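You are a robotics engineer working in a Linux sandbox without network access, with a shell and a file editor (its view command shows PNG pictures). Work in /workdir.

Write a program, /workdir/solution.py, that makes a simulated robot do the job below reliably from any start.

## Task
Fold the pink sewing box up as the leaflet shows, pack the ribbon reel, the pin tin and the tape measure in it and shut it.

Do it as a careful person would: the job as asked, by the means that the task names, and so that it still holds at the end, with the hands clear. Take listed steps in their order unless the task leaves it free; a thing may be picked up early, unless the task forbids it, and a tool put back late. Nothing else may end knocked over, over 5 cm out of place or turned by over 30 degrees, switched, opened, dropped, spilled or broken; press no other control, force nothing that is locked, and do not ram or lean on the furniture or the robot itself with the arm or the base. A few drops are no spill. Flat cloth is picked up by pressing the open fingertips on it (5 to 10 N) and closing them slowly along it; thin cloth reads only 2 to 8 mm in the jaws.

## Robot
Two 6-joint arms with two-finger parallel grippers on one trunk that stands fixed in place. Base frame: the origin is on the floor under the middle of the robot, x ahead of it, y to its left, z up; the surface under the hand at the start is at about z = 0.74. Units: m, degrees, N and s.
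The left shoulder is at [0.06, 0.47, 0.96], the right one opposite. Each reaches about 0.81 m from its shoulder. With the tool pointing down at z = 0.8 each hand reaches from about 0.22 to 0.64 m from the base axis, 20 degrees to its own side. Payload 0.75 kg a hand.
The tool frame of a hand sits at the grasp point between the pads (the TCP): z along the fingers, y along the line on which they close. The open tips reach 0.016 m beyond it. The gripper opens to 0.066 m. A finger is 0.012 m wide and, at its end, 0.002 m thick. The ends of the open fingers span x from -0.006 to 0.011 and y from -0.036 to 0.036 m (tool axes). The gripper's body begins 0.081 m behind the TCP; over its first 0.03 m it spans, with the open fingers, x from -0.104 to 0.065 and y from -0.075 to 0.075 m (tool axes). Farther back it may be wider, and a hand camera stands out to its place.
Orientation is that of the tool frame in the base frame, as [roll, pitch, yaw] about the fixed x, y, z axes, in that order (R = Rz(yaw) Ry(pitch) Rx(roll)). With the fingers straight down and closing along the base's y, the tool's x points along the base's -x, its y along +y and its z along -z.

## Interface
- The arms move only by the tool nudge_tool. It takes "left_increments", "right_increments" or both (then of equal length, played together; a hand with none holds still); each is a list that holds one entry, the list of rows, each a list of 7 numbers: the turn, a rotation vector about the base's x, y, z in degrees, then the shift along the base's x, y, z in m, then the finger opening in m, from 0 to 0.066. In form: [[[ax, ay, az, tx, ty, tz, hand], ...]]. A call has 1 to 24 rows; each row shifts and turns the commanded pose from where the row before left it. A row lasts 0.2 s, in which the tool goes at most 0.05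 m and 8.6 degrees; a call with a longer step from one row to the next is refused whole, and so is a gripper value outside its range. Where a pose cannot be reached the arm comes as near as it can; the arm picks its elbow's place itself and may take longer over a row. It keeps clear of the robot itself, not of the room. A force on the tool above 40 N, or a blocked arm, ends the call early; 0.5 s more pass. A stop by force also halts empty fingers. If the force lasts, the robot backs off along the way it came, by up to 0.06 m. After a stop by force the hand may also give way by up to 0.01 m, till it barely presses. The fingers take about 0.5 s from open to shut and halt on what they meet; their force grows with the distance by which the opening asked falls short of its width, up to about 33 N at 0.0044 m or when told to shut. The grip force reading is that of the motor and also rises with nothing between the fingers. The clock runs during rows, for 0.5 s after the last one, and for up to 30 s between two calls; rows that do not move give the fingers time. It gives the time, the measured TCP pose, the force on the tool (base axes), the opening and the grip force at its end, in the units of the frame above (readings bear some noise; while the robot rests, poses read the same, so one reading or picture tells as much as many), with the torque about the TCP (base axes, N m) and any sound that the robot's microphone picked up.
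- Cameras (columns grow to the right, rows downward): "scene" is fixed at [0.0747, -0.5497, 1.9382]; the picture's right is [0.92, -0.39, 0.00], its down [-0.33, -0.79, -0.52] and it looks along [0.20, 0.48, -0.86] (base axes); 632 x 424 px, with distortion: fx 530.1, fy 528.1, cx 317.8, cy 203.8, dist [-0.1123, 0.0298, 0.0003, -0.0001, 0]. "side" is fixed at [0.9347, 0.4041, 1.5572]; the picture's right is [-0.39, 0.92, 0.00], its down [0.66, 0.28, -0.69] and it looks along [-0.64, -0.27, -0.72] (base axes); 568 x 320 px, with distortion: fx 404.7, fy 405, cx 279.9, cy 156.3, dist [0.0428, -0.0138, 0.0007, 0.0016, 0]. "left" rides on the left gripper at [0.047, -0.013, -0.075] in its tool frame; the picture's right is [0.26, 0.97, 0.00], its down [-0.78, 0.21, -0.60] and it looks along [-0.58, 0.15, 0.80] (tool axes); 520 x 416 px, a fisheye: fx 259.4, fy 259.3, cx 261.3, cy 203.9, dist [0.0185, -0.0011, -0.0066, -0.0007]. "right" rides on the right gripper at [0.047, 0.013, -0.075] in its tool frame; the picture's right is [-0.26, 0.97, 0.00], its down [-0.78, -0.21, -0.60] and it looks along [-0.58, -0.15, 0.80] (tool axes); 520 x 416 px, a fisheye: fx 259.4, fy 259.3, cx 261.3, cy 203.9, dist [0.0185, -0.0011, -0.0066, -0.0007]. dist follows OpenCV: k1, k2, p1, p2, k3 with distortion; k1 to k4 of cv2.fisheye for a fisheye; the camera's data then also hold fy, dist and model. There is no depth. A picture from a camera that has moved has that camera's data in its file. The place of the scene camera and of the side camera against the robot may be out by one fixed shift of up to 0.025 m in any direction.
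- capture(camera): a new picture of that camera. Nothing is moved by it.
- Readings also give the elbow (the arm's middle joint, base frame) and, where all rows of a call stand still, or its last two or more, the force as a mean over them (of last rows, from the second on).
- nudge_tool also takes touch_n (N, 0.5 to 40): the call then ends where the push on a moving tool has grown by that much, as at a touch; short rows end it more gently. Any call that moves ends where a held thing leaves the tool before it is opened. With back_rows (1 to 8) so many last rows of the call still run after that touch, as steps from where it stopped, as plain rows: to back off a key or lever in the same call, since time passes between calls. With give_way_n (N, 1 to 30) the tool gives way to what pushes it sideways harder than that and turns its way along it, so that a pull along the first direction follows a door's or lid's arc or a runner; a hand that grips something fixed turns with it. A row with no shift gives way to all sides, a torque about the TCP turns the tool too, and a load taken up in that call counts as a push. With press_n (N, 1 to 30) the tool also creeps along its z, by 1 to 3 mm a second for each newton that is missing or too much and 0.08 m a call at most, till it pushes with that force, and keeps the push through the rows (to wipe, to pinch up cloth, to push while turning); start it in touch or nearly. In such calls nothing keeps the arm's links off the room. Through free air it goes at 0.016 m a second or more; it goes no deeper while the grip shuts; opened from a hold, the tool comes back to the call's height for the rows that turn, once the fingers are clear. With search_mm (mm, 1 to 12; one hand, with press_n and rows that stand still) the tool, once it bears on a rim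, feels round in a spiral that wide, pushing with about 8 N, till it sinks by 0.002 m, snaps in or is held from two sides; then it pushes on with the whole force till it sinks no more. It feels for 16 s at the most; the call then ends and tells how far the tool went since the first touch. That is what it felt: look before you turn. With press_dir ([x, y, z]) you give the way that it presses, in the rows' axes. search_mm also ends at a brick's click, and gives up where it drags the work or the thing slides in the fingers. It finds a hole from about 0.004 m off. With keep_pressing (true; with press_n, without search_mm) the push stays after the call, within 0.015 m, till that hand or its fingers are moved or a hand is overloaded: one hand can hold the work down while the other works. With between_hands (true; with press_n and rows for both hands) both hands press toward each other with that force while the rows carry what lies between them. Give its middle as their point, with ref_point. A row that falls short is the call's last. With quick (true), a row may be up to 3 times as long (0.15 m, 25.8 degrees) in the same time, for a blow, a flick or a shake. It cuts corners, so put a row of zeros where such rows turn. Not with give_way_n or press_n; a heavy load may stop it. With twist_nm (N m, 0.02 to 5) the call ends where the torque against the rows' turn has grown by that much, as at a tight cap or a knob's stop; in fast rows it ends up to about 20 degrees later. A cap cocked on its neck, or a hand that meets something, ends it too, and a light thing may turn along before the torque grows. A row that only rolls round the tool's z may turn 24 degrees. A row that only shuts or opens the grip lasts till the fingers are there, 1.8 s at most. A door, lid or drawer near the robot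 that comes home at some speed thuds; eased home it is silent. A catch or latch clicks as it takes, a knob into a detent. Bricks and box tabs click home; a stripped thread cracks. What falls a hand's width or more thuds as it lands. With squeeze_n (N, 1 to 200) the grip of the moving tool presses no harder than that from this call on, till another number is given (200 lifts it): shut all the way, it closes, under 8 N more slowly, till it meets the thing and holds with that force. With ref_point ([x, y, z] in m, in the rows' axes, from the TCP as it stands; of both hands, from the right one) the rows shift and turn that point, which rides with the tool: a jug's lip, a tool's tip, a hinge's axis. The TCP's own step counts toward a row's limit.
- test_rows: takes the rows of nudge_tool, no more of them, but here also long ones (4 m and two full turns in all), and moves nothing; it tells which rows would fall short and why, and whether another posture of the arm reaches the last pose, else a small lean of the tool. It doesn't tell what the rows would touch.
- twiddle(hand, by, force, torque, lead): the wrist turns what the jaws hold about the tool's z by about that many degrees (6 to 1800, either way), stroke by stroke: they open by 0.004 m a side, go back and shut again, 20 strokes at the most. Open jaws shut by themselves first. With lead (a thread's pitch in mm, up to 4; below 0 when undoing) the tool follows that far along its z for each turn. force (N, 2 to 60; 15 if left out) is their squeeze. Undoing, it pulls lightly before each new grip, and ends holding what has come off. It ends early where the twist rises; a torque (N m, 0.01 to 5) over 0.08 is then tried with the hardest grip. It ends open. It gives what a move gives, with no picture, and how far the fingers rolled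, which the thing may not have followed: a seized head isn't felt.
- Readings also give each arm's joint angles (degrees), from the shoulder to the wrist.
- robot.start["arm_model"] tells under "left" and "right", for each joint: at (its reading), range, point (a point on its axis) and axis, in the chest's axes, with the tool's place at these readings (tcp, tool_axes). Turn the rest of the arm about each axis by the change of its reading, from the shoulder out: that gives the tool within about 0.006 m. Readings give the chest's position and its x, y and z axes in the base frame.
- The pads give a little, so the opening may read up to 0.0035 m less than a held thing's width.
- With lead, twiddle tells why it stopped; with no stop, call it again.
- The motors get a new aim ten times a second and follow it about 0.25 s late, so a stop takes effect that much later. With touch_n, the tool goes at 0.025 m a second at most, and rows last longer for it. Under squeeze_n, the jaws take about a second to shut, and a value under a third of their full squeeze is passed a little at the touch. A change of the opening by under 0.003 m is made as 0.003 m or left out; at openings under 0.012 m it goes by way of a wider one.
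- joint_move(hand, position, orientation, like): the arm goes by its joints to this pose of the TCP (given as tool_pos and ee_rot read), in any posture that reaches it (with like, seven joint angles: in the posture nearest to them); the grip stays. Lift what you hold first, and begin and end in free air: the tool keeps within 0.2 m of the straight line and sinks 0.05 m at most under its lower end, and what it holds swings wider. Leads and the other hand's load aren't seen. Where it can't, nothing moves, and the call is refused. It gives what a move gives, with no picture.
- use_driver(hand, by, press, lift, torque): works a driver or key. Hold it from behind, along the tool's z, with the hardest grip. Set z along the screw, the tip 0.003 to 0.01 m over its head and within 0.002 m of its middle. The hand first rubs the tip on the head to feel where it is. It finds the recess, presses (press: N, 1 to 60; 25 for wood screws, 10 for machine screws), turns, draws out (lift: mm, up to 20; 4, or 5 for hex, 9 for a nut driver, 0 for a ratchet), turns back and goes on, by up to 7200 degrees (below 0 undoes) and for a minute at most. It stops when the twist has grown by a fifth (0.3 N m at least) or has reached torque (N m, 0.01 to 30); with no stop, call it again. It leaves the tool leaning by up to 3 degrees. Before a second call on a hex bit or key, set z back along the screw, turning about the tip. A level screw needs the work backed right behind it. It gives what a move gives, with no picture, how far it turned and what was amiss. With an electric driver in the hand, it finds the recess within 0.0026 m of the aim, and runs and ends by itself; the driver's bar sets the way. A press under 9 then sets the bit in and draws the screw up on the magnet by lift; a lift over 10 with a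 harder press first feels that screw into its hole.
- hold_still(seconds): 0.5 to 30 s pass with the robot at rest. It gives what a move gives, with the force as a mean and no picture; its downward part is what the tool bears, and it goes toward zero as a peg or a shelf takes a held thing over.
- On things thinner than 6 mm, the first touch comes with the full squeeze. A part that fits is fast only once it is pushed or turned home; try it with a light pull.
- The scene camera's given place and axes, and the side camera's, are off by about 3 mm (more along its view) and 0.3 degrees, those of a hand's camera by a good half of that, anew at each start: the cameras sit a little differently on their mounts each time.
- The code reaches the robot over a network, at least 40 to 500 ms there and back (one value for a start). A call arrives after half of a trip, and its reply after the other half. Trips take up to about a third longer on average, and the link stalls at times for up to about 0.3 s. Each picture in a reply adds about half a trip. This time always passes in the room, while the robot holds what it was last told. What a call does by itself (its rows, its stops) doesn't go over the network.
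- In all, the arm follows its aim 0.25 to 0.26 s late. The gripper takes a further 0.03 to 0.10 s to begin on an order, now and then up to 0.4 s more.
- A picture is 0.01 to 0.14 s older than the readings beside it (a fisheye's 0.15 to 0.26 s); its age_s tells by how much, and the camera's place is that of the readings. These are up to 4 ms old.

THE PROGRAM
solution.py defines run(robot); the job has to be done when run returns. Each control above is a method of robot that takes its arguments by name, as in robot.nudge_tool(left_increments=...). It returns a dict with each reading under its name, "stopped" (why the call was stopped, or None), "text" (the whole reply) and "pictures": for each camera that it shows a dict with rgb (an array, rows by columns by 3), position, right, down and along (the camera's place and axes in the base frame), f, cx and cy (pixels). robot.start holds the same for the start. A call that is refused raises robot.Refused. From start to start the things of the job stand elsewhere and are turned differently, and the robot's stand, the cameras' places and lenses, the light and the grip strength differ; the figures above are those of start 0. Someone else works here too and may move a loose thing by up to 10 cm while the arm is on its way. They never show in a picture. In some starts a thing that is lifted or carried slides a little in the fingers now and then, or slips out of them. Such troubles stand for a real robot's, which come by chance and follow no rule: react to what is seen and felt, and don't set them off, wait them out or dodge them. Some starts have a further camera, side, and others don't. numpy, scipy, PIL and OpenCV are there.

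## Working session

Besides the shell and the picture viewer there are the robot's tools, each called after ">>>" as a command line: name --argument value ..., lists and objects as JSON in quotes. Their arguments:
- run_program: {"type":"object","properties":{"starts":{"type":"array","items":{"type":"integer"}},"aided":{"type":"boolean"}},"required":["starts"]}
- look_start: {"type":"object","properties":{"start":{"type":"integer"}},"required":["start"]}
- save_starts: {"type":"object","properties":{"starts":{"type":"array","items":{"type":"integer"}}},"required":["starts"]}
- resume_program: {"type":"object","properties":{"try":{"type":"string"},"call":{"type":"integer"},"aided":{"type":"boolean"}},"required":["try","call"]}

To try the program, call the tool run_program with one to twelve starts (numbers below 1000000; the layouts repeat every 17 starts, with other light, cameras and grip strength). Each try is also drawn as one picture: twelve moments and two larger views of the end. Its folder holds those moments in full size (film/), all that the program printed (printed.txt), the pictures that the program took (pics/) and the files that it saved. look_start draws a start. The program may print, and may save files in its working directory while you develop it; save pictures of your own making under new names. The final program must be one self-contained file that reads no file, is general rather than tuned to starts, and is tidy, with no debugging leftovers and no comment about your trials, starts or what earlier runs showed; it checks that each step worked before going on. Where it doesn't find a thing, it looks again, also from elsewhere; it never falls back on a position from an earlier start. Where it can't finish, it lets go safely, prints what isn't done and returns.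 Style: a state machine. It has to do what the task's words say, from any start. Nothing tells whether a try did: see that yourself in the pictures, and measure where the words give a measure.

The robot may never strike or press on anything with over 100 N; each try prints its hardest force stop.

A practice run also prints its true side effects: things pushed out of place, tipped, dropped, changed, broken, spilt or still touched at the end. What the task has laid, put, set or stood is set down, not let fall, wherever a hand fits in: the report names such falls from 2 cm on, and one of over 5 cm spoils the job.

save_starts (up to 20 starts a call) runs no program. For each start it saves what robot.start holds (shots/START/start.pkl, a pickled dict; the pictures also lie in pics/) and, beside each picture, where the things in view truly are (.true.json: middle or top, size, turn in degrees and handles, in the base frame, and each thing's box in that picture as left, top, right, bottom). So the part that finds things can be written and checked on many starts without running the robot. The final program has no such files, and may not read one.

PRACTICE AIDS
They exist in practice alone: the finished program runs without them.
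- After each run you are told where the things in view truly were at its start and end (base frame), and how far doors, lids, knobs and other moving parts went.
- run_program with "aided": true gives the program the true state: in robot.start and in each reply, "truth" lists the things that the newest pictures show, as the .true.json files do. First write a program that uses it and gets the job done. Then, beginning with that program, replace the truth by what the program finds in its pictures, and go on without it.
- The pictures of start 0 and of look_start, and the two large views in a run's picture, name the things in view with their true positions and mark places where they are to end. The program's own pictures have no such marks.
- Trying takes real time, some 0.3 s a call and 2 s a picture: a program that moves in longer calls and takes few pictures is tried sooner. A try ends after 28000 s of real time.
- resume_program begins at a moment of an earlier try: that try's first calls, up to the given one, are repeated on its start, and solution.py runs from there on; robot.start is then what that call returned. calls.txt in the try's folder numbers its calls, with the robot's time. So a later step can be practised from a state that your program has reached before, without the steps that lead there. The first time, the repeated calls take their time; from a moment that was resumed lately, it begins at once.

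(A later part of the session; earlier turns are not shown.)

```bash
cd /workdir && cat src/b_sight.py
```

```text
# ---------------------------------------------------------------- pictures

TABLE_TINT = np.array([0.07, -0.14])


def sample(image, pixels):
    return cv2.remap(image, pixels.astype(np.float32), None, cv2.INTER_LINEAR)


class View:
    """A picture, its camera's pose, and how far that pose may be out (m, rad)."""

    def __init__(self, picture, pose=None, doubt=(0.015, 0.006)):
        self.lens, self.doubt = picture, np.repeat(doubt, 3)
        self.origin, self.axes = pose or self.stated_pose(picture)
        colour = cv2.GaussianBlur(np.asarray(picture['rgb'], np.float32), (0, 0), 0.7) + 3
        tint, table = np.log(colour[..., ::2] / colour[..., 1:2]), TABLE_TINT
        self.light = colour.max(2)
        bright = tint[::4, ::4][(self.light[::4, ::4] > 90) & (self.light[::4, ::4] < 250)]
        for reach in (0.13, 0.07):
            table = np.median([table, *bright[np.linalg.norm(bright - table, axis=1) < reach]], axis=0)
        # Colours are logarithms of ratios to green, with the table top as white.
        self.red, self.blue = (tint[..., k] - np.float32(table[k]) for k in (0, 1))
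        self.pink = self.red + self.blue
        self.clear = (cv2.dilate(self.light, np.ones((5, 5))) > 40).astype(np.float32)

    @staticmethod
    def stated_pose(picture):
        left, _, right = np.linalg.svd(np.column_stack([picture[key] for key in ('right', 'down', 'along')]))
        return np.array(picture['position'], float), left @ right

    def project(self, points, error=np.zeros(6)):
        lens, k = self.lens, self.lens['dist']
        x, y, z = np.moveaxis((points - self.origin - error[:3]) @ rotation(error[3:]) @ self.axes, -1, 0)
        radius = np.hypot(x, y) + 1e-12
        angle = np.arctan2(radius, z)
        if lens['model'] == 'fisheye':
            scale = angle * np.polyval([*k[3::-1], 1], np.minimum(angle, 1.3) ** 2) / radius
            x, y = x * scale, y * scale
        else:
            scale = np.tan(np.minimum(angle, 1.3)) / radius
            x, y = x * scale, y * scale
            square = np.minimum(x * x + y * y, 1.2)
            scale = np.polyval([k[4], k[1], k[0], 1], square)
            x, y = (x * scale + 2 * k[2] * x * y + k[3] * (square + 2 * x * x),
                    y * scale + 2 * k[3] * x * y + k[2] * (square + 2 * y * y))
        return np.stack([lens['cx'] + lens['f'] * x, lens['cy'] + lens['fy'] * y], -1)

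    def hide(self, arm, own):
        """Marks what an arm covers; of the arm that bears the camera, only the fingers are in view."""
        place, tool = arm.pose()
        body, *fingers = np.split(hand_cloud(dict(p=place, R=tool, gap=arm.gap)), [len(BODY), -len(FINGER)])
        parts = [finger[k:k + 12] for finger in fingers for k in range(0, len(FINGER) - 6, 6)]
        if not own:
            shoulder, elbow, wrist = chain(arm.hand, arm.q + arm.offset)[3][1:4]
            joints = np.vstack([np.linspace(shoulder, elbow, 10), np.linspace(elbow, wrist, 10)])
            parts += [body] + [joint + cage(*[(-26, 26)] * 3) * MM for joint in joints]
        for part in parts:
            if ((part - self.origin) @ self.axes[:, 2]).mean() > 0:
                hull = cv2.convexHull(self.project(part).astype(np.int32))
                cv2.fillConvexPoly(self.clear, hull, 0)
                cv2.polylines(self.clear, [hull], True, 0, 5)

    def from_above(self, image, middle, reach, cell, height):
        """The image laid on a square of the level plane, zero where it is hidden; rows go along y."""
        ticks = np.arange(-round(reach / cell), round(reach / cell) + 1) * cell
        x, y = np.meshgrid(middle[0] + ticks, middle[1] + ticks)
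        return sample(np.float32(image) * self.clear, self.project(np.stack([x, y, np.full_like(x, height)], -1)))

    def card(self):
        return np.where((self.pink > 0.22) & (self.blue > 0) & (self.red > 0), 1.0, -1.0) * (self.light > 50)

    def reel(self):
        return np.clip((-self.pink - 0.25) / 0.12, -1, 1) - 2 * (self.red > -0.08) * (self.pink < -0.25)

    def tin(self):
        return np.clip((np.minimum(self.blue - self.red, 2 * self.blue) - 0.55) / 0.15, -1, 1)

    def tape(self):
        return np.clip((np.minimum(self.red - self.blue, 2 * self.red) - 0.2) / 0.15, -1, 1)


def find_shape(score, outline, middle, cell, yaws, margin):
    """Where an outline (mm) best covers a map's positive cells: (share of a full match, x, y, yaw)."""
    outline, ring = np.array(outline) * MM / cell, int(margin * MM / cell)
    half, best = int(np.linalg.norm(outline, axis=1).max()) + ring + 2, (-np.inf,)
    for yaw in yaws:
        shape = np.zeros((2 * half + 1,) * 2, np.uint8)
        cv2.fillPoly(shape, [np.int32(np.round(16 * (outline @ about(UP, yaw)[:2, :2].T + half)))], 1, shift=4)
        kernel = np.float32(2.0 * shape - cv2.dilate(shape, cv2.getStructuringElement(2, (2 * ring + 1,) * 2)))
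        match = cv2.filter2D(np.float32(score), -1, kernel, borderType=cv2.BORDER_CONSTANT) / np.abs(kernel).sum()
        spot = (np.array(cv2.minMaxLoc(match)[3]) - len(score) // 2) * cell + middle[:2]
        best = max(best, (float(match.max()), *spot, yaw))
    return best


def disc(radius):
    return [radius * heading(angle)[:2] for angle in range(0, 360, 15)]


# name: its colour, its outline, the turns in which it looks different, its width in the jaws
NOTIONS = {'ribbon reel': (View.reel, disc(26), [0], 0.052),
           'pin tin': (View.tin, mirrored([(34, -22), (34, 22)]), range(0, 180, 4), 0.044),
           'tape measure': (View.tape, disc(25), [0], 0.05)}
TRAY_FLOOR, NOTION_HEIGHT = 0.004, 0.019


def find_notion(name, views, middle, reach):
    """Its (x, y, yaw) by the first of the views that shows it well, else by the best; None if none shows it."""
    colour, outline, yaws, _ = NOTIONS[name]
    height, best = TABLE + TRAY_FLOOR + 0.75 * NOTION_HEIGHT, (0.45,)
    for view in views:
        image, found = colour(view), (0, *middle[:2])
        for span, cell in ((reach + 0.05, 0.004), (0.06, 0.001)):
            score = view.from_above(image, found[1:3], span, cell, height)
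            found = find_shape(score, outline, np.array(found[1:3]), cell, yaws, 12)
        best = max(best, found)
        if best[0] > 0.62:
            break
    return np.array(best[1:]) if best[1:] else None


def footprint(name, place, height=TABLE):
    return filled(NOTIONS[name][1]) * [MM, MM, 0] @ about(UP, place[2]).T + [*place[:2], height]


def find_box(views, box, reach, swing):
    """A coarse search round the box's place for where it covers the pink: (share of a full match, box)."""
    middles = np.array([box.on(name, *SURFACE[name].mean(0)) for name in PANELS])
    solid = box.local(box.cloud()[::12]) * MM
    grid = np.mgrid[-0.2:0.2:0.02, -0.26:0.43:0.02, 0:1].reshape(3, -1).T
    apart = cKDTree(solid[:, :2]).query(grid[:, :2])[0] - (middles[:, 2].max() - TABLE) / 2
    points = np.vstack([solid, grid[(apart > 0.015) & (apart < 0.05)]])
    signs = np.where(np.arange(len(points)) < len(solid), 1, -1)
    maps, place = [np.float32(view.card()) * view.clear for view in views], box.place
    for cell, notch in ((0.03, 10), (0.008, 2.5), (0.003, 1)):
        ticks = np.arange(-round(reach / cell), round(reach / cell) + 1) * cell
        spots = np.array([(place[0] + x, place[1] + y, TABLE) for x in ticks for y in ticks])
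        best = (-np.inf,)
        for yaw in place[2] + np.arange(-round(swing / notch), round(swing / notch) + 1) * notch:
            world = spots[:, None] + points @ about(UP, yaw).T
            votes = np.clip(sum(sample(image, view.project(world)) for image, view in zip(maps, views)), -1, 1)
            match = votes @ signs / len(signs)
            best = max(best, (match.max(), *spots[match.argmax(), :2], yaw))
        place, reach, swing = best[1:], cell, notch
    return best[0], box.moved(place)


def rims(name, spacing=8):
    """Points along a panel's outline, each as (point, outward normal, the crease that it lies on or None)."""
    corners, found = np.array([(*corner, CARD / 2) for corner in PANELS[name][3]]), []
    creases = [other for other, panel in PANELS.items() if name in (other, panel[0]) and panel[0]]
    for a, b in zip(corners, np.roll(corners, -1, 0)):
        span = length(b - a)
        crease = [c for c in creases if all(abs((end[:2] - PANELS[c][1]) @ PANELS[c][2]) < 1 for end in (a, b))]
        for s in np.linspace(4, span - 4, int(span / spacing)):
            found.append((a + s * (b - a) / span, np.cross(b - a, UP) / span, crease[0] if crease else None))
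    return found


class Outline:
    """The panels' edges, and the fit of the box to the edges in pictures."""

    def __init__(self):
        table = [(name, *rim) for name in PANELS for rim in rims(name)]
        self.points, self.normals = (np.array([row[k] for row in table]) for k in (1, 2))
        self.creases = [row[3] for row in table]
        self.of = {name: np.array([row[0] == name for row in table]) for name in PANELS}
        self.moved_by = {name: np.array([name in lineage(row[0]) for row in table]) for name in PANELS}
        self.bounds = {name: np.unique(np.c_[self.normals, -(self.points * self.normals).sum(1)][own].round(2), axis=0)
                       for name, own in self.of.items()}

    def seen_from(self, box, eye):
        """The edges' points and normals, which of them the eye sees, and which have card behind them."""
        frames = {name: box.frame(name) for name in PANELS}
        points, normals, faces = (np.zeros_like(self.points) for _ in range(3))
        for name, (origin, axes) in frames.items():
            own = self.of[name]
            faces[own] = axes[:, 2] * np.sign((eye - origin) @ axes[:, 2])
            points[own] = origin + (self.points[own] @ axes.T + CARD / 2 * faces[own]) * MM
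            normals[own] = self.normals[own] @ axes.T
        along = np.cross(normals, faces)
        outward = np.cross(points - eye, along)
        outward /= np.linalg.norm(outward, axis=1)[:, None]
        outward *= np.sign((outward * normals).sum(1))[:, None]
        seen = np.array([crease is None or abs(box.angles[crease]) > 30 for crease in self.creases])
        backed = np.zeros_like(seen)
        for name, (origin, axes) in frames.items():
            start = (eye - origin) @ axes / MM
            rays = (np.stack([points - 0.002 * outward, points + 0.005 * outward]) - eye) @ axes / MM
            depth = (CARD / 2 - start[2]) / (rays[..., 2] + 1e-9)
            hits = start + depth[..., None] * rays
            inside = ((hits @ self.bounds[name][:, :3].T + self.bounds[name][:, 3]).max(-1) < 1.5) & (depth > 0)
            seen &= ~(inside[0] & (depth[0] < 1) & ~self.of[name])
            backed |= inside[1] & ~self.of[name]
        return points, along, outward, seen, backed

    def levers(self, box, points, free):
        """How each point moves with the box's x, y and yaw and with each free crease."""
        moves = [np.broadcast_to(axis, points.shape) for axis in np.eye(3)[:2]]
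        moves.append(np.radians(np.cross(UP, points - box.origin)))
        for name in free:
            _, at, way, _ = PANELS[name]
            axis = box.frame(name)[1] @ [way[1], -way[0], 0]
            moves.append(np.radians(np.cross(axis, points - box.on(name, *at))) * self.moved_by[name][:, None])
        return np.stack(moves, 1)

    def match(self, box, free, view, error, spread):
        """For the edges in view: their numbers, how their pixels move with the unknowns, and their misses."""
        points, along, outward, seen, backed = self.seen_from(box, view.origin + error[:3])
        pixels = view.project(points, error)
        seen = np.flatnonzero(seen & (sample(view.clear, pixels[None])[0] > 0.5))
        if len(seen) == 0:
            return seen, np.zeros((0, len(spread))), np.zeros(0)
        levers, points, pixels = self.levers(box, points, free)[seen], points[seen], pixels[seen]
        slope = np.stack([view.project(points + 1e-4 * axis, error) - pixels for axis in np.eye(3)], 2) / 1e-4
        across = np.einsum('nij,nj->ni', slope, along[seen])[:, ::-1] * [1, -1]
        across /= np.linalg.norm(across, axis=1)[:, None] + 1e-9
        across *= np.sign(np.einsum('ni,nij,nj->n', across, slope, outward[seen]))[:, None]
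        gain = np.einsum('ni,nij->nj', across, slope)
        jacobian = np.c_[np.einsum('nkj,nj->nk', levers, gain), -gain, np.cross(gain, points - view.origin)]
        window = np.minimum(np.sqrt(jacobian ** 2 @ spread ** 2 + 1.5), 25)[:, None]
        reach = int(2.5 * window.max()) + 4
        steps = np.arange(-2 * reach, 2 * reach + 1) / 2
        lines = pixels[:, None] + steps[:, None] * across[:, None]
        pink, light, clear = (sample(image, lines) for image in (view.pink, view.light, view.clear))
        inner, outer, steps = pink[:, :-10], pink[:, 10:], steps[5:-5]
        fade = pink[:, 3:-7] - pink[:, 7:-3]
        shade = np.abs(np.log((light[:, 3:-7] + 1) / (light[:, 7:-3] + 1)))
        edge = np.where(backed[seen, None], np.maximum(fade, 0.6 * shade * (np.abs(fade) < 0.1) * (outer > 0.2)),
                        fade * (outer < 0.2))
        edge *= (inner > 0.22) * (light[:, :-10] > 45) * clear[:, :-10] * clear[:, 10:]
        peak = (edge > 0.06) & (edge >= np.roll(edge, 1, 1)) & (edge >= np.roll(edge, -1, 1))
        merit = peak * np.minimum(edge, 0.2) * np.exp(-0.5 * (steps / window) ** 2)
        top, rows = merit.argmax(1), np.arange(len(seen))
        weight = np.maximum(edge - 0.6 * edge[rows, top][:, None], 0) * (np.abs(steps - steps[top][:, None]) < 2)
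        miss = weight @ steps / (weight.sum(1) + 1e-9)
        return seen, jacobian, np.where(merit[rows, top] > 0.005, miss, np.inf)

    def fit(self, views, guess, free, doubt):
        """Bends and moves the guess onto the pictures. free gives creases, and doubt the place, a leeway."""
        size = 3 + len(free)
        leeway = np.concatenate([doubt, list(free.values()), *[view.doubt for view in views]])
        change = np.zeros(len(leeway))
        for looseness in (1, 1, 0.7, 0.5, 0.35, 0.2, 0.1, 0.05, 0, 0):
            box = Box(guess.place + change[:3], guess.angles).folded(
                {name: guess.angles[name] + turn for name, turn in zip(free, change[3:])})
            normal, pull = np.diag(leeway ** -2.0), -change * leeway ** -2.0
            in_view, found = np.zeros((2, len(self.points)))
            for number, view in enumerate(views):
                own = np.r_[:size, size + 6 * number:size + 6 * number + 6]
                seen, jacobian, miss = self.match(box, free, view, change[own[size:]], looseness * leeway[own])
                in_view[seen] += 1
                found[seen] += np.abs(miss) < 2
                jacobian, miss = jacobian[np.isfinite(miss)], miss[np.isfinite(miss)]
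                scale = 1 + 0.3 * looseness ** 2 * jacobian ** 2 @ leeway[own] ** 2
                weighted = jacobian.T / (1 + miss ** 2 / scale) / 4
                normal[np.ix_(own, own)] += weighted @ jacobian
                pull[own] += weighted @ miss
            change += np.linalg.solve(normal, pull)
        return Fit(box, change[size:], normal[size:, size:], in_view, found, self.moved_by)


class Fit:
    """A fitted box, the cameras' errors with their weight, and how many edges were in view and were found."""

    def __init__(self, box, errors, weight, in_view, found, moved_by):
        self.box, self.errors, self.weight = box, errors, weight
        self.found, self.share = found.sum(), found.sum() / max(in_view.sum(), 1)
        self.merit = found.sum() - 0.3 * in_view.sum()
        self.support = {name: found[own].sum() / max(in_view[own].sum(), 8) for name, own in moved_by.items()}


class Cameras:
    """Takes views, and learns from views of the flat blank how joints and cameras differ from their readings."""

    PRIOR = np.array([*np.radians([0.4, 0.8, 0.8, 2, 2, 3]), *[0.0017] * 3, *[0.003] * 3])

    def __init__(self, rig):
        self.rig, self.outline = rig, Outline()
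        self.fixed = {name: None for name in rig.robot.start['pictures'] if name not in HANDS}
        self.errors = {hand: np.zeros(12) for hand in HANDS}
        self.mounts, self.sightings, self.discord = {}, [], 0

    def hand_pose(self, hand, q, error):
        tcp, tool = chain(hand, q + error[:6])[:2]
        return tcp + tool @ (self.mounts[hand][0] + error[6:9]), tool @ rotation(error[9:]) @ self.mounts[hand][1]

    def view(self, name):
        picture = self.rig.robot.capture(camera=name)['pictures'][name]
        if name in HANDS:
            q = self.rig.arms[name].q
            (tcp, tool), (origin, axes) = chain(name, q)[:2], View.stated_pose(picture)
            self.mounts[name] = (tool.T @ (origin - tcp), tool.T @ axes)
            view = View(picture, self.hand_pose(name, q, self.errors[name]), (0.002, 0.006))
        else:
            view = View(picture, self.fixed[name], (0.002, 0.0005)) if self.fixed[name] else View(picture)
        for hand, arm in self.rig.arms.items():
            view.hide(arm, hand == name)
        return view

    def locate(self, view, blank):
        """Where the camera is, judged by the blank alone, and how well that is known; None if it isn't."""
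        fit = self.outline.fit([view], blank, {}, (1e-6, 1e-6, 1e-4))
        if fit.found < 35 or fit.share < 0.4:
            return None
        return view.origin + fit.errors[:3], rotation(fit.errors[3:]) @ view.axes, fit.weight

    def sight(self, hand, blank):
        """Adds one view of the blank to the calibration of a hand. Gives the blank as it is now known."""
        view = self.view(hand)
        view.doubt = np.repeat((0.02, 0.06), 3)
        located = self.locate(view, blank)
        if not located:
            return blank
        scatter = np.linalg.inv(located[2]) + np.diag(np.repeat((0.0008, 0.002), 3) ** 2)
        self.sightings.append((hand, self.rig.arms[hand].q, blank.local(located[0]), blank.axes.T @ located[1],
                               np.linalg.cholesky(np.linalg.inv(scatter)).T))

        def misfit(values):
            errors, box = dict(zip(HANDS, values[:24].reshape(2, 12))), Box(values[24:])
            misses = [error / self.PRIOR for error in errors.values()]
            for name, q, origin, axes, weight in self.sightings:
                place, attitude = self.hand_pose(name, q, errors[name])
                misses.append(weight @ np.r_[(box.local(place) - origin) * MM @ box.axes.T,
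                                             rotation_vector(attitude @ (box.axes @ axes).T)])
            return np.concatenate(misses)

        values = least_squares(misfit, np.concatenate([*self.errors.values(), blank.place]),
                               x_scale=[0.01] * 26 + [1], loss='soft_l1', f_scale=3).x
        self.discord = np.abs(misfit(values)).max()
        self.errors = dict(zip(HANDS, values[:24].reshape(2, 12)))
        for name, arm in self.rig.arms.items():
            arm.offset = self.errors[name][:6]
        return Box(values[24:])

    def agree(self):
        counts = Counter(sighting[0] for sighting in self.sightings)
        return min(counts[hand] for hand in HANDS) >= 3 and self.discord < 12

    def settle_fixed(self, blank):
        for name in self.fixed:
            self.fixed[name] = None
            located = self.locate(self.view(name), blank)
            self.fixed[name] = located and located[:2]
```

```bash
cd /workdir && cat src/c_bench.py
```

```text
# ---------------------------------------------------------------- what all steps share

WORLD = Box((0, 0, 0))
CLEAR = TABLE + 0.1
SIDE_HEIGHT = 49.5


class Bench:
    """The robot, what it knows of the things on the table, and its basic moves."""

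    def __init__(self, robot):
        self.rig = Rig(robot)
        self.arms, self.cameras = self.rig.arms, Cameras(self.rig)
        self.box = self.home = None
        self.notions, self.packed = {}, []
        self.tray, self.leaflet = np.zeros((2, 0, 3))
        self.touch = dict.fromkeys(HANDS, 3.0)  # the height (mm) that a hand reads when it is on the table
        self.busy = set()

    def move(self, hand, *ways, **options):
        self.rig.move({hand: list(ways)}, **options)

    def go(self, hand, *ways, **options):
        self.rig.go({hand: list(ways)}, **options)

    def tips(self, hand, y=0, x=0):
        place, tool = self.arms[hand].pose()
        return self.box.local(place + tool @ [x, y, 0] * MM)

    def room(self, hand, other_hand=None, skip=()):
        """The room that is left by the other hand's poses and by all things but those to skip."""
        if other_hand is None:
            other_hand = [self.arms[name].waypoint() for name in self.busy - {hand}]
        things = [self.tray, self.leaflet, self.box.cloud(skip)]
        things += [footprint(name, place, TABLE + TRAY_FLOOR + NOTION_HEIGHT)
                   for name, place in self.notions.items() if name not in skip]
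        things = np.vstack(things)
        return Room(self.arms[hand], things[things[:, 2] > TABLE + 0.008], other_hand)

    def route(self, hand, way, lowest=CLEAR):
        return self.room(hand, [self.arms[OTHER[hand]].waypoint()]).route(way, lowest)

    def arrive(self, hand, way, lowest=CLEAR):
        self.go(hand, *self.route(hand, way, lowest), step=0.04, turn=8)

    def travel(self, goals):
        """Takes the hands that are not yet there to their goals, with no great precision."""
        def away(way, here):
            return length(way['p'] - here['p']) + abs(way['gap'] - here['gap']) + length(way['R'] - here['R']) / 10

        ways = {hand: self.route(hand, way, CLEAR + 0.03)[:2] for hand, way in goals.items()
                if away(way, self.arms[hand].waypoint()) > 0.02}
        if ways:
            self.rig.move(ways, step=0.045, turn=8, still=1)

    def parking(self, hand):
        side = MIRROR[hand]
        place = [0.38, self.box.place[1] + 0.3, TABLE + 0.27] if hand == 'left' else [0.38, -0.27, TABLE + 0.22]
        return dict(p=np.array(place), R=WORLD.leaning(8, -110 * side), gap=OPEN)

    def park(self, *hands):
        self.travel({hand: self.parking(hand) for hand in hands})

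    def vantage(self, hand, target, azimuth=180, distance=0.36):
        """A pose from which the hand's camera, on the side of that azimuth, sees the target past the fingers."""
        side = MIRROR[hand]

        def pose(tilt, lean, reach):
            tool = self.box.leaning(tilt, lean, azimuth - lean)
            camera = target - reach * tool @ [-0.265, -0.066 * side, 0.96]
            return dict(p=camera - tool @ [0.047, 0.013 * side, -0.091], R=tool, gap=OPEN)

        lean = bearing(*(SHOULDER[hand] - target)[:2]) - self.box.place[2]
        options = [(0.2 * tilt + 100 * less, tilt, lean, distance - less)
                   for tilt in range(0, 41, 5) for less in (0, 0.03, 0.06)]
        return pose(*self.room(hand).choose(options, lambda *option: [pose(*option)]))

    def views(self, hands=HANDS):
        fixed = [name for name, pose in self.cameras.fixed.items() if pose]
        return [self.cameras.view(name) for name in (*hands, *fixed)]

    def measure(self, views, expect):
        """The best fit of the box, trying other angles too for the creases that were just worked."""
        guess = self.box.folded(expect)
        free = {name: 12 if name in expect else 4 for name in PANELS if name in expect or abs(guess.angles[name]) > 4}
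        best = self.cameras.outline.fit(views, guess, free, (0.008, 0.008, 3))
        if best.share < 0.7:
            moved = self.cameras.outline.fit(views, find_box(views, guess, 0.12, 30)[1], free, (0.008, 0.008, 3))
            best = max(best, moved, key=lambda fit: fit.merit)
        for name, angle in expect.items():
            others = [angle - 15, angle + 15] + [self.box.angles[name]] * (abs(self.box.angles[name] - angle) > 30)
            fits = [self.cameras.outline.fit(views, best.box.folded({name: other}), free, (0.003, 0.003, 1))
                    for other in others]
            best = max(best, *fits, key=lambda fit: fit.merit)
        return best

    def look(self, expect=None):
        """Measures the box's place and creases from above, if need be from several sides."""
        expect = expect or {}
        guess = self.box.folded(expect)
        lid_up = 20 < guess.angles['back'] + guess.angles['lid'] < 90
        target = guess.on('lid', 0, 215) if lid_up else guess.at(0, 0, 20)
        for azimuth in (100, 150, 180) if lid_up else (180, 140, 100):
            goals = {hand: self.parking(hand) for hand in ('right',) if hand not in self.busy}
            self.travel(goals)
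            self.travel({'left': self.vantage('left', target, azimuth)})
            fit = self.measure(self.views(), expect)
            if fit.share > 0.55 and fit.found > 80:
                self.box = fit.box
                return
        raise Fault('the box was not made out')

    def glance(self, hand):
        """Follows a small move of the box, with the hands where they are."""
        fit = self.cameras.outline.fit(self.views([hand]), self.box, {}, (0.005, 0.005, 2))
        if fit.share < 0.45 or length(fit.box.origin - self.box.origin) > 0.015:
            raise Fault('the box has moved')
        self.box = fit.box

    def hold_down(self, hand, spots, gap, other_hand, newtons):
        """Presses the box on the table at one of the spots, out of the way of the other hand's poses."""
        def pose(u, v, tilt, azimuth):
            return tip_at(self.box.at(u, v, CARD), self.box.leaning(tilt, azimuth), 0, 6 * (tilt > 0), gap=gap)

        options = [(2 * rank + 0.08 * abs(tilt - 20) + 0.04 * abs(turn), *spot, tilt, self.box.toward(hand) + turn)
                   for rank, spot in enumerate(spots) for tilt in range(0, 55, 6) for turn in range(-60, 61, 15)]
        way, arm = pose(*self.room(hand, other_hand).choose(options, lambda *option: [pose(*option)])), self.arms[hand]
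        self.arrive(hand, shifted(way, 0.014 * UP))
        self.busy.add(hand)
        self.move(hand, dict(way, step=0.005), dict(force=-3 * UP), still=1)
        arm.aim = arm.solve(np.array([*way['p'][:2], arm.pose()[0][2] - MM]), way['R'])
        self.move(hand, dict(force=-newtons * UP, rows=2), still=1)
        self.glance(hand)

    def lift_off(self, hand):
        here = self.arms[hand].waypoint()
        self.move(hand, dict(force=SLACK, rows=2), shifted(here, 0.02 * UP, step=0.008), raised(here, CLEAR))
        self.busy.discard(hand)

    def grip_card(self, hand):
        self.move(hand, dict(gap=0, rows=3), still=2)
        if self.rig.opening(hand) < 0.001:
            raise Fault(f'the {hand} hand missed the card')

    def on_front_wall(self, tilt, u, v, z, out=0, **more):
        """Waypoint of the right hand astride the front wall, its wrist leaning out from the box."""
        tool = about(self.box.axes[:, 0], out) @ self.box.leaning(tilt, 180)
        return tip_at(self.box.at(u, v, z + self.touch['right']), tool, 0, 6, **more)

    def steady(self):
        """The right hand takes hold of the finished front wall."""
        if 'right' in self.busy:
            return
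        self.park('left')
        options = [(0.1 * abs(tilt - 15) + 0.05 * abs(u), tilt, u, -93.5) for tilt in range(0, 51, 5) for u in (0, -25)]
        spot = self.room('right', skip=FRONT + both('front ear')).choose(
            options, lambda *spot: [self.on_front_wall(*spot, 20, gap=0.03)])
        self.arrive('right', self.on_front_wall(*spot, 65, gap=0.04))
        self.go('right', self.on_front_wall(*spot, 20), step=0.012)
        self.busy.add('right')
        self.grip_card('right')
        self.move('right', dict(force=-8 * UP, rows=2))

    def let_go(self, hand):
        """Opens the hand, draws it back along its fingers and takes it up."""
        arm = self.arms[hand]
        arm.aim = arm.q
        here = dict(arm.waypoint(), gap=max(arm.gap, self.rig.opening(hand) + 0.02), force=SLACK)
        back = shifted(here, -0.035 * here['R'][:, 2], step=0.012)
        self.move(hand, dict(here, rows=3), back, raised(back, CLEAR))
        self.busy.discard(hand)


class Edge:
    """One fingertip of an open hand at an edge of the card. s is mm outward from the edge, z is mm up."""

    def __init__(self, bench, hand, spots, azimuth, out, track, skip=()):
        """Picks a spot and an attitude, leaning out by about out, in which the hand can follow the track."""
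        self.bench, self.hand, self.azimuth = bench, hand, azimuth
        self.bias = np.zeros(2)

        def poses(*stance):
            self.stance = stance
            return [self.at(s, z) for s, z in track]

        options = [(rank + 0.4 * abs(lean - out) + 0.5 * max(12 - lean, 0) + 0.06 * abs(tilt - 20), spot, lean, tilt, side)
                   for rank, spot in enumerate(spots) for lean in out + np.array([8, 0, -4, -8, -12])
                   for tilt in range(0, 53, 4) for side in (90, -90)]
        self.poses = poses(*bench.room(hand, skip=skip).choose(options, poses))

    @property
    def outward(self):
        return self.bench.box.axes @ heading(self.azimuth)

    def fingertip(self):
        _, out, tilt, side = self.stance
        tool = about(np.cross(UP, self.outward), out) @ self.bench.box.leaning(tilt, self.azimuth + side)
        return tool, OPEN / 2 / MM * np.sign(tool[:, 1] @ self.outward), 6 * (tilt > 0)

    def at(self, s, z, **more):
        point = self.bench.box.at(*self.stance[0], z + self.bias[1]) + (s + self.bias[0]) * MM * self.outward
        return tip_at(point, *self.fingertip(), gap=OPEN, **more)

    def now(self):
        u, v, z = self.bench.tips(self.hand, *self.fingertip()[1:]) - [*self.stance[0], 0]
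        return np.array([heading(self.azimuth)[:2] @ [u, v], z]) - self.bias

    def push(self, angle, inward, onward):
        return -inward * self.outward + onward * (cos(angle) * UP - sin(angle) * self.outward)

    def arc(self, width, angle, radius, inward, onward=0, **more):
        """The fingertip at that radius on the back of a panel of that width which stands at the angle."""
        s, z = radius * cos(angle) + CARD / 2 * sin(angle) - width, radius * sin(angle) + CARD / 2 * (1 - cos(angle))
        return self.at(s, z, force=self.push(angle, inward, onward), **more)

    def ramp(self, width, angle, depth, inward, **more):
        """The panel's edge lying on the finger's face, that far from its tip."""
        out = self.stance[1]
        s, z = width * (cos(angle) - 1) - depth * sin(out), CARD / 2 + width * sin(angle) - depth * cos(out)
        return self.at(s, z, force=self.push(angle, inward, 1.5), **more)

    def move(self, *ways, brace=None):
        """With brace, the hand that holds the box leans against the push with so many newtons."""
        ways, other = {self.hand: list(ways)}, OTHER[self.hand]
        if brace is not None:
            ways[other] = [dict(force=brace * self.outward + self.bench.arms[other].force[2] * UP, rows=3)]
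        self.bench.rig.move(ways, still=1)

    def land(self):
        """Sets the fingertip on the table beside the edge and notes the height that it reads there."""
        self.bench.arrive(self.hand, self.at(10, 14))
        self.bench.move(self.hand, self.at(10, -3, step=0.004), still=2)
        if self.now()[1] > 11:
            raise Fault('the fingertip did not get down to the table')
        self.bias[1] = self.bench.touch[self.hand] = self.now()[1]

    def bear_on(self, newtons):
        """Pushes on the cut edge, hard enough to lift it by friction."""
        self.move(self.at(10, 0, force=-2 * UP), self.at(0, 0, step=0.003),
                  self.at(0, 0, force=-newtons * self.outward - UP, rows=3), brace=0.6 * newtons)
        self.bias[0] += self.now()[0]
```

```bash
cd /workdir && sed -n 1,330p src/d_job.py
```

```text
# ---------------------------------------------------------------- the steps

EDGE_HAND = {FAR: 'left', NEAR: 'right'}
CLOSED_FINGERS = np.array([(x * (6 + 21 * min(z / 57, 1)), y * (2 + 24 * min(z / 57, 1)), -z)
                           for z in range(0, 60, 2) for x in (-1, 1) for y in (-1, 0, 1)])


class Job(Bench):
    """Each state of the machine is a method. Card springs back, so creases are folded well past their goal."""

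    def __init__(self, robot):
        super().__init__(robot)
        self.tries, self.done = Counter(), set()
        self.goal = self.carried = None

    def calibrate(self):
        """Finds the flat blank and looks at it from several poses with both hands."""
        cameras = self.cameras = Cameras(self.rig)
        match, self.box = find_box([cameras.view(name) for name in cameras.fixed], Box((0.42, 0.15, 0)), 0.24, 50)
        ahead = np.clip(self.box.place[0], 0.38, 0.44) - 0.4
        tour = {'left': [(0.36, 0.30, 0.24, 5, 120, -10), (0.36, 0.24, 0.16, 35, 110, 0),
                         (0.36, 0.18, 0.18, 25, 150, 50), (0.38, 0.28, 0.18, 20, 90, 170)],
                'right': [(0.36, -0.10, 0.22, 20, -120, 0), (0.36, -0.06, 0.14, 35, -115, -55),
                          (0.36, -0.16, 0.16, 35, -100, 30), (0.33, -0.20, 0.26, 10, -130, -10)]}
        aside = np.clip(self.box.place[1] - 0.13, 0, 0.1)
        for number, stops in enumerate(zip(*tour.values())):
            self.rig.move({hand: [dict(p=np.array([x + ahead, y + aside, TABLE + z]), R=WORLD.leaning(*lean), gap=OPEN)]
                           for hand, (x, y, z, *lean) in zip(tour, stops)}, step=0.04, turn=8, still=2)
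            if number == 0:
                match, self.box = find_box([cameras.view(name) for name in (*HANDS, *cameras.fixed)], self.box, 0.15, 30)
                if match < 0.4:
                    raise Fault('the flat box was not found')
            for hand in HANDS:
                self.box = cameras.sight(hand, self.box)
        if not cameras.agree():
            raise Fault('the views of the flat box do not agree')
        self.park(*HANDS)
        cameras.settle_fixed(self.box)
        if self.home is None:
            self.home = self.box.place
            y, z = np.mgrid[-0.2:0.5:0.012, 0:0.34:0.012].reshape(2, -1)
            self.leaflet = np.column_stack([self.home[0] + 0.215 + 0.27 * z, y, TABLE + z])

    def seek(self, names, middle, reach):
        """Looks for notions round a place with the right hand, from other places too if it must."""
        missing = list(names)
        for aside, azimuth in (((0, 0), 200), ((0.08, 0.05), 240), ((-0.06, -0.06), 160), ((0, 0.15), 240)):
            target = np.array([*np.clip(middle[:2] + aside, (0.3, -0.45), (0.56, 0.12)), TABLE])
            self.travel({'right': self.vantage('right', target, azimuth - self.box.place[2], 0.33)})
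            views = self.views(['right'])
            found = {name: find_notion(name, views, middle, reach) for name in missing}
            self.notions.update({name: place for name, place in found.items() if place is not None})
            missing = [name for name in missing if found[name] is None]
            if not missing:
                return
        raise Fault(f'not found: {", ".join(missing)}')

    def survey(self):
        """Finds the notions, and by them the tray that they lie on in a row."""
        self.seek(NOTIONS, np.array([0.43, -0.25]), 0.26)
        places = np.array([[*self.notions[name][:2], TABLE + 0.009] for name in NOTIONS])
        row = np.linalg.svd(places - places.mean(0))[2][0]
        part = filled(mirrored([(46, -66), (46, 66)]), 9) * [MM, MM, 0] @ about(UP, bearing(*row[:2])).T
        self.tray = np.vstack([place + part for place in places])

    def station(self, x, y, yaw, front):
        """The place for the box at x, as near y as leaves so many mm from its middle free of the tray."""
        while True:
            u, v, _ = np.abs(Box((x, y, yaw)).local(self.tray)).T
            if not ((u < 100) & (v < front) | (u < 160) & (v < front - 55)).any():
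                return np.array([x, y, yaw])
            y += 0.005

    def place_for(self, step, *details):
        """Where both arms can work on the box in a step, keeping to the part of the table where it lay."""
        if step in ('crease', 'side'):
            x = max(0.375, self.home[0] - 0.04)
            x = min(x, self.home[0] + 0.02) if details == (FAR,) else x
            return self.station(x, 0.13, np.clip(10 + 180 * (x - 0.375), 10, 25), 220)
        x = max(0.385, self.home[0] - 0.08)
        if step in ('ears', 'front'):
            return self.station(x, 0.135, 10, 232)
        return self.station(x, 0.06, 10, 200) if step == 'wrap' else None

    def slide(self):
        """Drags the box to its goal under the open fingertips of the left hand."""
        box, change = self.box, self.goal - self.box.place
        end = box.moved(self.goal)
        spots = [(0, 0)] + [spot for spot in ((0, -60), (30, 200), (30, 290))
                            if abs(change[2]) > 6 and min(box.at(*spot, 0)[0], end.at(*spot, 0)[0]) > 0.27]

        def pose(spot, tilt, turn, part, **more):
            there = box.moved(box.place + part * change)
            lean = bearing(*(SHOULDER['left'] - box.at(*spot, 0))[:2]) - box.place[2] + turn
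            return tip_at(there.at(*spot, CARD), there.leaning(tilt, lean), 0, 6 * (tilt > 0), gap=0.06, **more)

        options = [(20 - 100 * length(end.at(*spot, 0) - box.at(*spot, 0)) + 0.1 * tilt + 0.04 * abs(turn), spot, tilt, turn)
                   for spot in spots for tilt in range(0, 46, 5) for turn in range(-60, 61, 15)]
        stance = self.room('left', skip=PANELS.keys() - {'base'}).choose(
            options, lambda *stance: [pose(*stance, part) for part in (0, 1)])
        way = pose(*stance, 1)['p'] - pose(*stance, 0)['p']
        pull = 5 * way / max(length(way), 0.005)
        self.park('right')
        self.arrive('left', shifted(pose(*stance, 0), 0.014 * UP))
        self.glance('left')
        self.move('left', pose(*stance, 0, step=0.005), dict(force=-10 * UP, rows=2), still=1)
        self.move('left', *[pose(*stance, part, force=pull - 10 * UP, step=0.01) for part in (0.25, 0.5, 0.75, 1)],
                  dict(force=-5 * UP), turn=2, still=1)
        self.box = end
        self.lift_off('left')
        self.look()

    def side_edge(self, k, track):
        self.park(EDGE_HAND[k])
        return Edge(self, EDGE_HAND[k], [(141 * k, v * k) for v in (20, 40, 60)], 90 - 90 * k, 16, track,
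                    [(name, k) for name in ('side', 'front ear', 'back ear')])

    def crease(self, k):
        """Lifts edge k while the opposite side is held down. That side then stands a little off the table."""
        width = 232.5
        edge = self.side_edge(k, [(10, 0), (-28, 110)])
        self.hold_down(OTHER[edge.hand], [(-110 * k, edge.stance[0][1])], 0.008, edge.poses, 20)
        edge.land()
        edge.bear_on(8)
        edge.move(*[edge.arc(width, angle, width, 8, step=0.005) for angle in (3, 7, 12)],
                  *[edge.arc(width, angle, width, 8, step=0.008) for angle in (16, 20, 24, 28)], dict(rows=8))
        edge.move(*[edge.arc(width, angle, width, 4, step=0.015) for angle in (22, 15, 8)],
                  edge.at(10, 28, force=SLACK), edge.at(10, 110), brace=0)
        self.lift_off(OTHER[edge.hand])
        self.look({('side', -k): 8})

    def side(self, k):
        """Slips a fingertip under a side and folds it over."""
        width, begin = SIDE_HEIGHT, self.box.angles['side', k]
        edge = self.side_edge(k, [(10, 0), (-45, 38), (-84, 18), (-23, 120)])
        spots = [(-k * u, -k * v) for u, v in ((0, 50), (25, 50), (25, 65), (45, 65))]
        self.hold_down(OTHER[edge.hand], spots, 0.04, edge.poses, 20)
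        if begin < 45:
            edge.land()
            edge.move(edge.at(10, 0, force=-2 * UP), edge.at(-5, 0, step=0.003, force=-3 * edge.outward - UP), brace=3.5)
            edge.move(*[edge.arc(width, *stop, step=0.005) for stop in ((15, 42, 7, 2), (30, 40, 7, 4), (45, 38, 5, 4))])
        else:
            self.arrive(edge.hand, edge.arc(width, begin - 25, 45, 0))
        edge.move(*[edge.arc(width, angle, 36, inward, 4, step=0.007)
                    for angle, inward in ((60, 3), (75, 1), (90, 0), (110, 0), (125, 0), (135, 0))], brace=2)
        for angle in range(141, 157, 3):
            s, z = edge.now()
            if bearing(s + width, z - CARD / 2) > 141.5:
                break
            edge.move(edge.arc(width, angle, 38, 0, 6, step=0.004), dict(rows=2))
        self.rig.wait(7)
        edge.move(*[edge.arc(width, angle, 38, 0, step=0.012) for angle in (140, 125, 100, 75, 60)],
                  edge.at(-23, 70), edge.at(-23, 110), brace=0)
        self.lift_off(OTHER[edge.hand])
        self.box = self.box.folded({('front ear', k): -8, ('back ear', k): -8})
        self.look({('side', k): 84})

    def on_ear(self, ear, tool, angle, **more):
        """Waypoint with the closed fingertips against the back of an ear that stands at the angle."""
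        k, end, side = ear[1], np.sign(PANELS[ear][2][1]), PANELS[ear][0]
        box = self.box.folded({side: self.box.angles[side] - 3 * (angle > 90), ear: angle})
        axes = box.frame(ear)[1]
        fingers = CLOSED_FINGERS @ tool.T @ axes
        depth = fingers[(k * fingers[:, 0] < 17) & (end * fingers[:, 1] < 17), 2].max()
        return dict(p=box.on(ear, 121.5 * k, 133.2 * end, 0) - depth * MM * axes[:, 2], R=tool, gap=0, **more)

    def ears(self, kind):
        """Sweeps the two ears at one end of the box inward."""
        hand, end = ('left', 1) if kind == 'back ear' else ('right', -1)
        furthest = (150 if hand == 'left' else 142) + 6 * (self.tries['ears', kind] > 1)
        ears = [ear for ear in both(kind) if self.box.angles[ear] < EAR_GOAL[kind]]
        tools, poses = {}, []
        self.park(hand)
        for ear in ears:
            def sweep(*lean):
                return [self.on_ear(ear, self.box.leaning(*lean), angle)
                        for angle in (self.box.angles[ear] - 15, 60, furthest)]

            options = [(0.1 * abs(tilt - 12) + 0.02 * abs(turn) + 0.01 * abs(roll), tilt, self.box.toward(hand) + turn, roll)
                       for tilt in range(0, 51, 5) for turn in range(-60, 61, 15) for roll in (0, 45, -45)]
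            poses += sweep(*self.room(hand, skip=[ear, PANELS[ear][0]]).choose(options, sweep))
            tools[ear] = poses[-1]['R']
        held = OTHER[hand] in self.busy
        if not held:
            spots = [(u, -end * v) for u, v in ((0, 45), (0, 60), (20, 45), (-20, 45), (0, 30), (-20, 75))]
            self.hold_down(OTHER[hand], spots, 0.04, poses, 14)
        for ear, tool in tools.items():
            begin = self.box.angles[ear]
            self.arrive(hand, self.on_ear(ear, tool, begin - 15))
            self.move(hand, *[self.on_ear(ear, tool, angle) for angle in np.linspace(begin, furthest, 11)], step=0.012)
            self.rig.wait(6)
            back = [self.on_ear(ear, tool, angle) for angle in np.linspace(furthest, 55, 5)]
            self.move(hand, *back, raised(back[-1], CLEAR))
        if not held:
            self.lift_off(OTHER[hand])
        self.look(dict.fromkeys(ears, 88))

    def square(self, k):
        """Pinches a side that leans out and sets it upright."""
        side = ('side', k)
        begin = self.box.angles[side]

        def pose(v, tilt, flip, angle, back=0, **more):
            return self.box.folded({side: angle}).pinch(side, 116 * k, v, -90 - k * (90 - tilt), flip, back, **more)

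        options = [(0.1 * abs(tilt - 15) + 0.02 * abs(v), v, tilt, flip)
                   for v in (0, -30, 30) for tilt in range(0, 36, 5) for flip in (1, -1)]
        grip = self.room('left', skip=[side]).choose(options, lambda *grip: [pose(*grip, a, gap=0.035) for a in (begin, 96)])
        self.arrive('left', pose(*grip, begin, 40, gap=0.035))
        self.move('left', pose(*grip, begin), step=0.012)
        self.grip_card('left')
        self.move('left', pose(*grip, 96, force=-4 * UP, rows=3), still=3)
        self.move('left', pose(*grip, 88, force=SLACK), dict(gap=0.035, rows=3), pose(*grip, 88, 40))
        self.look({side: 86})

    def front(self):
        """Creases the front wall, slips a finger under its edge and lifts it upright."""
        width = 104
        self.park('right')
        edge = Edge(self, 'right', [(0, -200.5), (-15, -200.5)], -90, 24, [(10, 0), (-20, 60), (-118, 88)],
                    FRONT + both('front ear'))
        self.hold_down('left', [(0, 20), (0, 40), (0, 60)], 0.04, edge.poses, 20)
        edge.land()
        if self.box.angles['front'] < 6:
            edge.bear_on(10)
            edge.move(*[edge.arc(width, angle, width, 10, step=0.004) for angle in (5, 10, 15, 18)], dict(rows=6))
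            edge.move(*[edge.arc(width, angle, width, 3, step=0.012) for angle in (14, 10)],
                      edge.at(14, 14, force=SLACK), edge.at(12, 0, force=-2 * UP, step=0.005), brace=2)
        edge.move(edge.at(-3, 0, step=0.003, force=-3 * edge.outward - UP))
        edge.move(*[edge.ramp(width, *stop, step=0.005) for stop in ((12, 7, 4), (22, 10, 4), (35, 14, 3))],
                  *[edge.ramp(width, *stop, step=0.01) for stop in ((50, 16, 2), (70, 16, 1), (95, 16, 0))], dict(rows=10))
        edge.move(*[edge.ramp(width, angle, 16, 0, step=0.02) for angle in (75, 55, 35)],
                  edge.at(0, 60, force=SLACK), brace=0)
        self.lift_off('left')
        self.look({'front': 46, 'top': 7})

    def knee(self):
        """Pinches the inner wall and bends it against the front wall, which creases the wall top."""
        spot = self.box.local(self.box.on('inner', 0, -185))
        low = np.degrees(np.arcsin(np.clip((spot[2] - 40) / 49.2, 0.3, 0.9)))
        path = [(low, 90 - low), (25, 80), (12, 100), (6, 112)]

        def bent(front, bend):
            return self.box.folded({'front': front, 'top': 0.85 * bend, 'inner': 0.15 * bend})

        def pose(u, tilt, flip, shift, front, bend, back=0, **more):
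            way = bent(front, bend).pinch('inner', u, -185, 90 - tilt, flip, back, **more)
            return shifted(way, shift * MM * self.box.axes[:, 1])

        level = spot[1] - self.box.local(bent(*path[0]).on('inner', 0, -185))[1]
        options = [(0.1 * tilt + 0.1 * abs(u - 0.4 * tilt) + 0.2 * extra, u, tilt, flip, level + extra)
                   for u in (-10, 0, 10) for tilt in range(0, 36, 5) for flip in (1, -1) for extra in (0, 8, 15)]
        grip = self.room('left', skip=FRONT).choose(
            options, lambda *grip: [pose(*grip, *path[0], 25, gap=0.06)] + [pose(*grip, *stop, gap=0) for stop in path])
        self.arrive('left', pose(*grip, *path[0], 25, gap=0.06))
        self.move('left', pose(*grip, *path[0]), step=0.01)
        self.grip_card('left')
        self.move('left', *[pose(*grip, *stop, force=-6 * UP) for stop in path[1:]], dict(rows=12), step=0.008, turn=4)
        self.move('left', pose(*grip, 14, 92, force=SLACK), pose(*grip, 28, 60), dict(gap=0.04, rows=3),
                  pose(*grip, 28, 60, 30))
        self.box = self.box.moved([*self.box.at(0, grip[3], 0)[:2], self.box.place[2]])
        self.look({'front': 28, 'top': 50, 'inner': 6})

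    def wrap(self):
        """Folds the front wall over the ears between the open fingers, and presses the tabs into their slots."""
        def pose(tilt, u, angle, height, out, gap, **more):
            spot = self.box.local(self.box.folded({'front': angle}).on('front', u, -96.5 - height, 0))
            way = self.on_front_wall(tilt, *spot, out, gap=gap * MM, **more)
            across = way['R'][:, 1]
            return shifted(way, gap / 2 * MM * across * np.sign(across @ self.box.axes[:, 1]))

        # The front wall's angle, the outer fingertip's way up it, the hand's lean and the gap.
        astride = [(15, 72, 55, 44), (22, 50, 55, 44), (35, 41, 55, 44)]
        upright = [(55, 39, 55, 44), (72, 39, 55, 46), (86, 39, 52, 56)]
        over = [(86, 39, 38, 46), (86, 39, 15, 37), (86, 37, 2, 34), (87, 30, 2, 32)]
        down = [(89, 20, 2, 30), (90, 7, 2, 30)]

        def poses(*stance):
            return [pose(*stance, *part[end]) for part in (astride, upright, over, down) for end in (0, -1)]

        options = [(0.1 * abs(tilt - 15) + 0.05 * abs(u), tilt, u) for tilt in range(0, 51, 5) for u in (0, -20)]
        stance = self.room('right', skip=FRONT + both('front ear')).choose(options, poses)
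        self.hold_down('left', [(0, 55), (0, 70), (20, 70), (0, 82)], 0.03, poses(*stance), 16)
        first, inward = pose(*stance, *astride[0]), self.box.axes[:, 1]
        self.arrive('right', shifted(first, -0.02 * first['R'][:, 2]))
        for part, force in ((astride, SLACK), (upright, 3 * inward), (over, inward - 6 * UP), (down, inward - 6 * UP)):
            self.move('right', *[pose(*stance, *stop, force=force) for stop in part], step=0.007, turn=4, still=2)
            if part is over and self.arms['right'].error()[2] > 0.014:
                raise Fault('the inner wall did not turn over')
        self.clench(*stance, pose(*stance, *down[-1], force=-3 * UP, step=0.004))
        self.press_tabs(*stance)
        self.lift_off('left')
        self.box = self.box.folded(dict.fromkeys(FRONT + both('side') + both('front ear'), 90))
        self.look()

    def clench(self, tilt, u, low):
        """Squeezes the inner wall against the front wall at its foot."""
        for attempt in range(5):
            if attempt:
                self.move('right', dict(gap=0.03, rows=2), low, still=1)
            for newtons in (4, 7, 10):
                if self.tips('right', 0, 6)[2] - self.touch['right'] > 11:
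                    self.move('right', dict(afresh=True, force=-newtons * UP), still=2)
            z = self.tips('right', 0, 6)[2] - self.touch['right']
            self.move('right', self.on_front_wall(tilt, u, -90, z, 2, gap=0.012, rows=3, force=SLACK), dict(gap=0), still=4)
            if 0.006 < self.rig.opening('right') < 0.0098:
                return
            if self.rig.opening('right') > 0.0135:
                self.move('right', self.on_front_wall(tilt, u, -91, z, 9), turn=2, still=3)
        raise Fault('the inner wall did not come home')

    def press_tabs(self, tilt, u):
        """Slides a light pinch down the wall until the tabs click, and keeps hold of the wall."""
        spot = tilt, u, self.tips('right', 0, 6)[1]
        for squeeze in (12, 16, 9, 20):
            self.move('right', dict(gap=0.02, rows=2, force=SLACK), self.on_front_wall(*spot, 24), still=1, squeeze_n=200)
            self.grip_card('right')
            self.move('right', dict(gap=0, rows=3, force=-4 * UP), self.on_front_wall(*spot, 5, force=-16 * UP),
                      step=0.003, still=5, squeeze_n=squeeze)
            if self.rig.clicks:
                break
        self.move('right', dict(gap=0.025, rows=2, force=SLACK), squeeze_n=200)
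        self.go('right', self.on_front_wall(*spot, 18))
        self.busy.add('right')
        self.grip_card('right')
        self.move('right', dict(force=-8 * UP, rows=2))

    def back(self):
        """Tips the box so that a finger gets under the flap, and lifts lid and back wall upright."""
        width = 274
```

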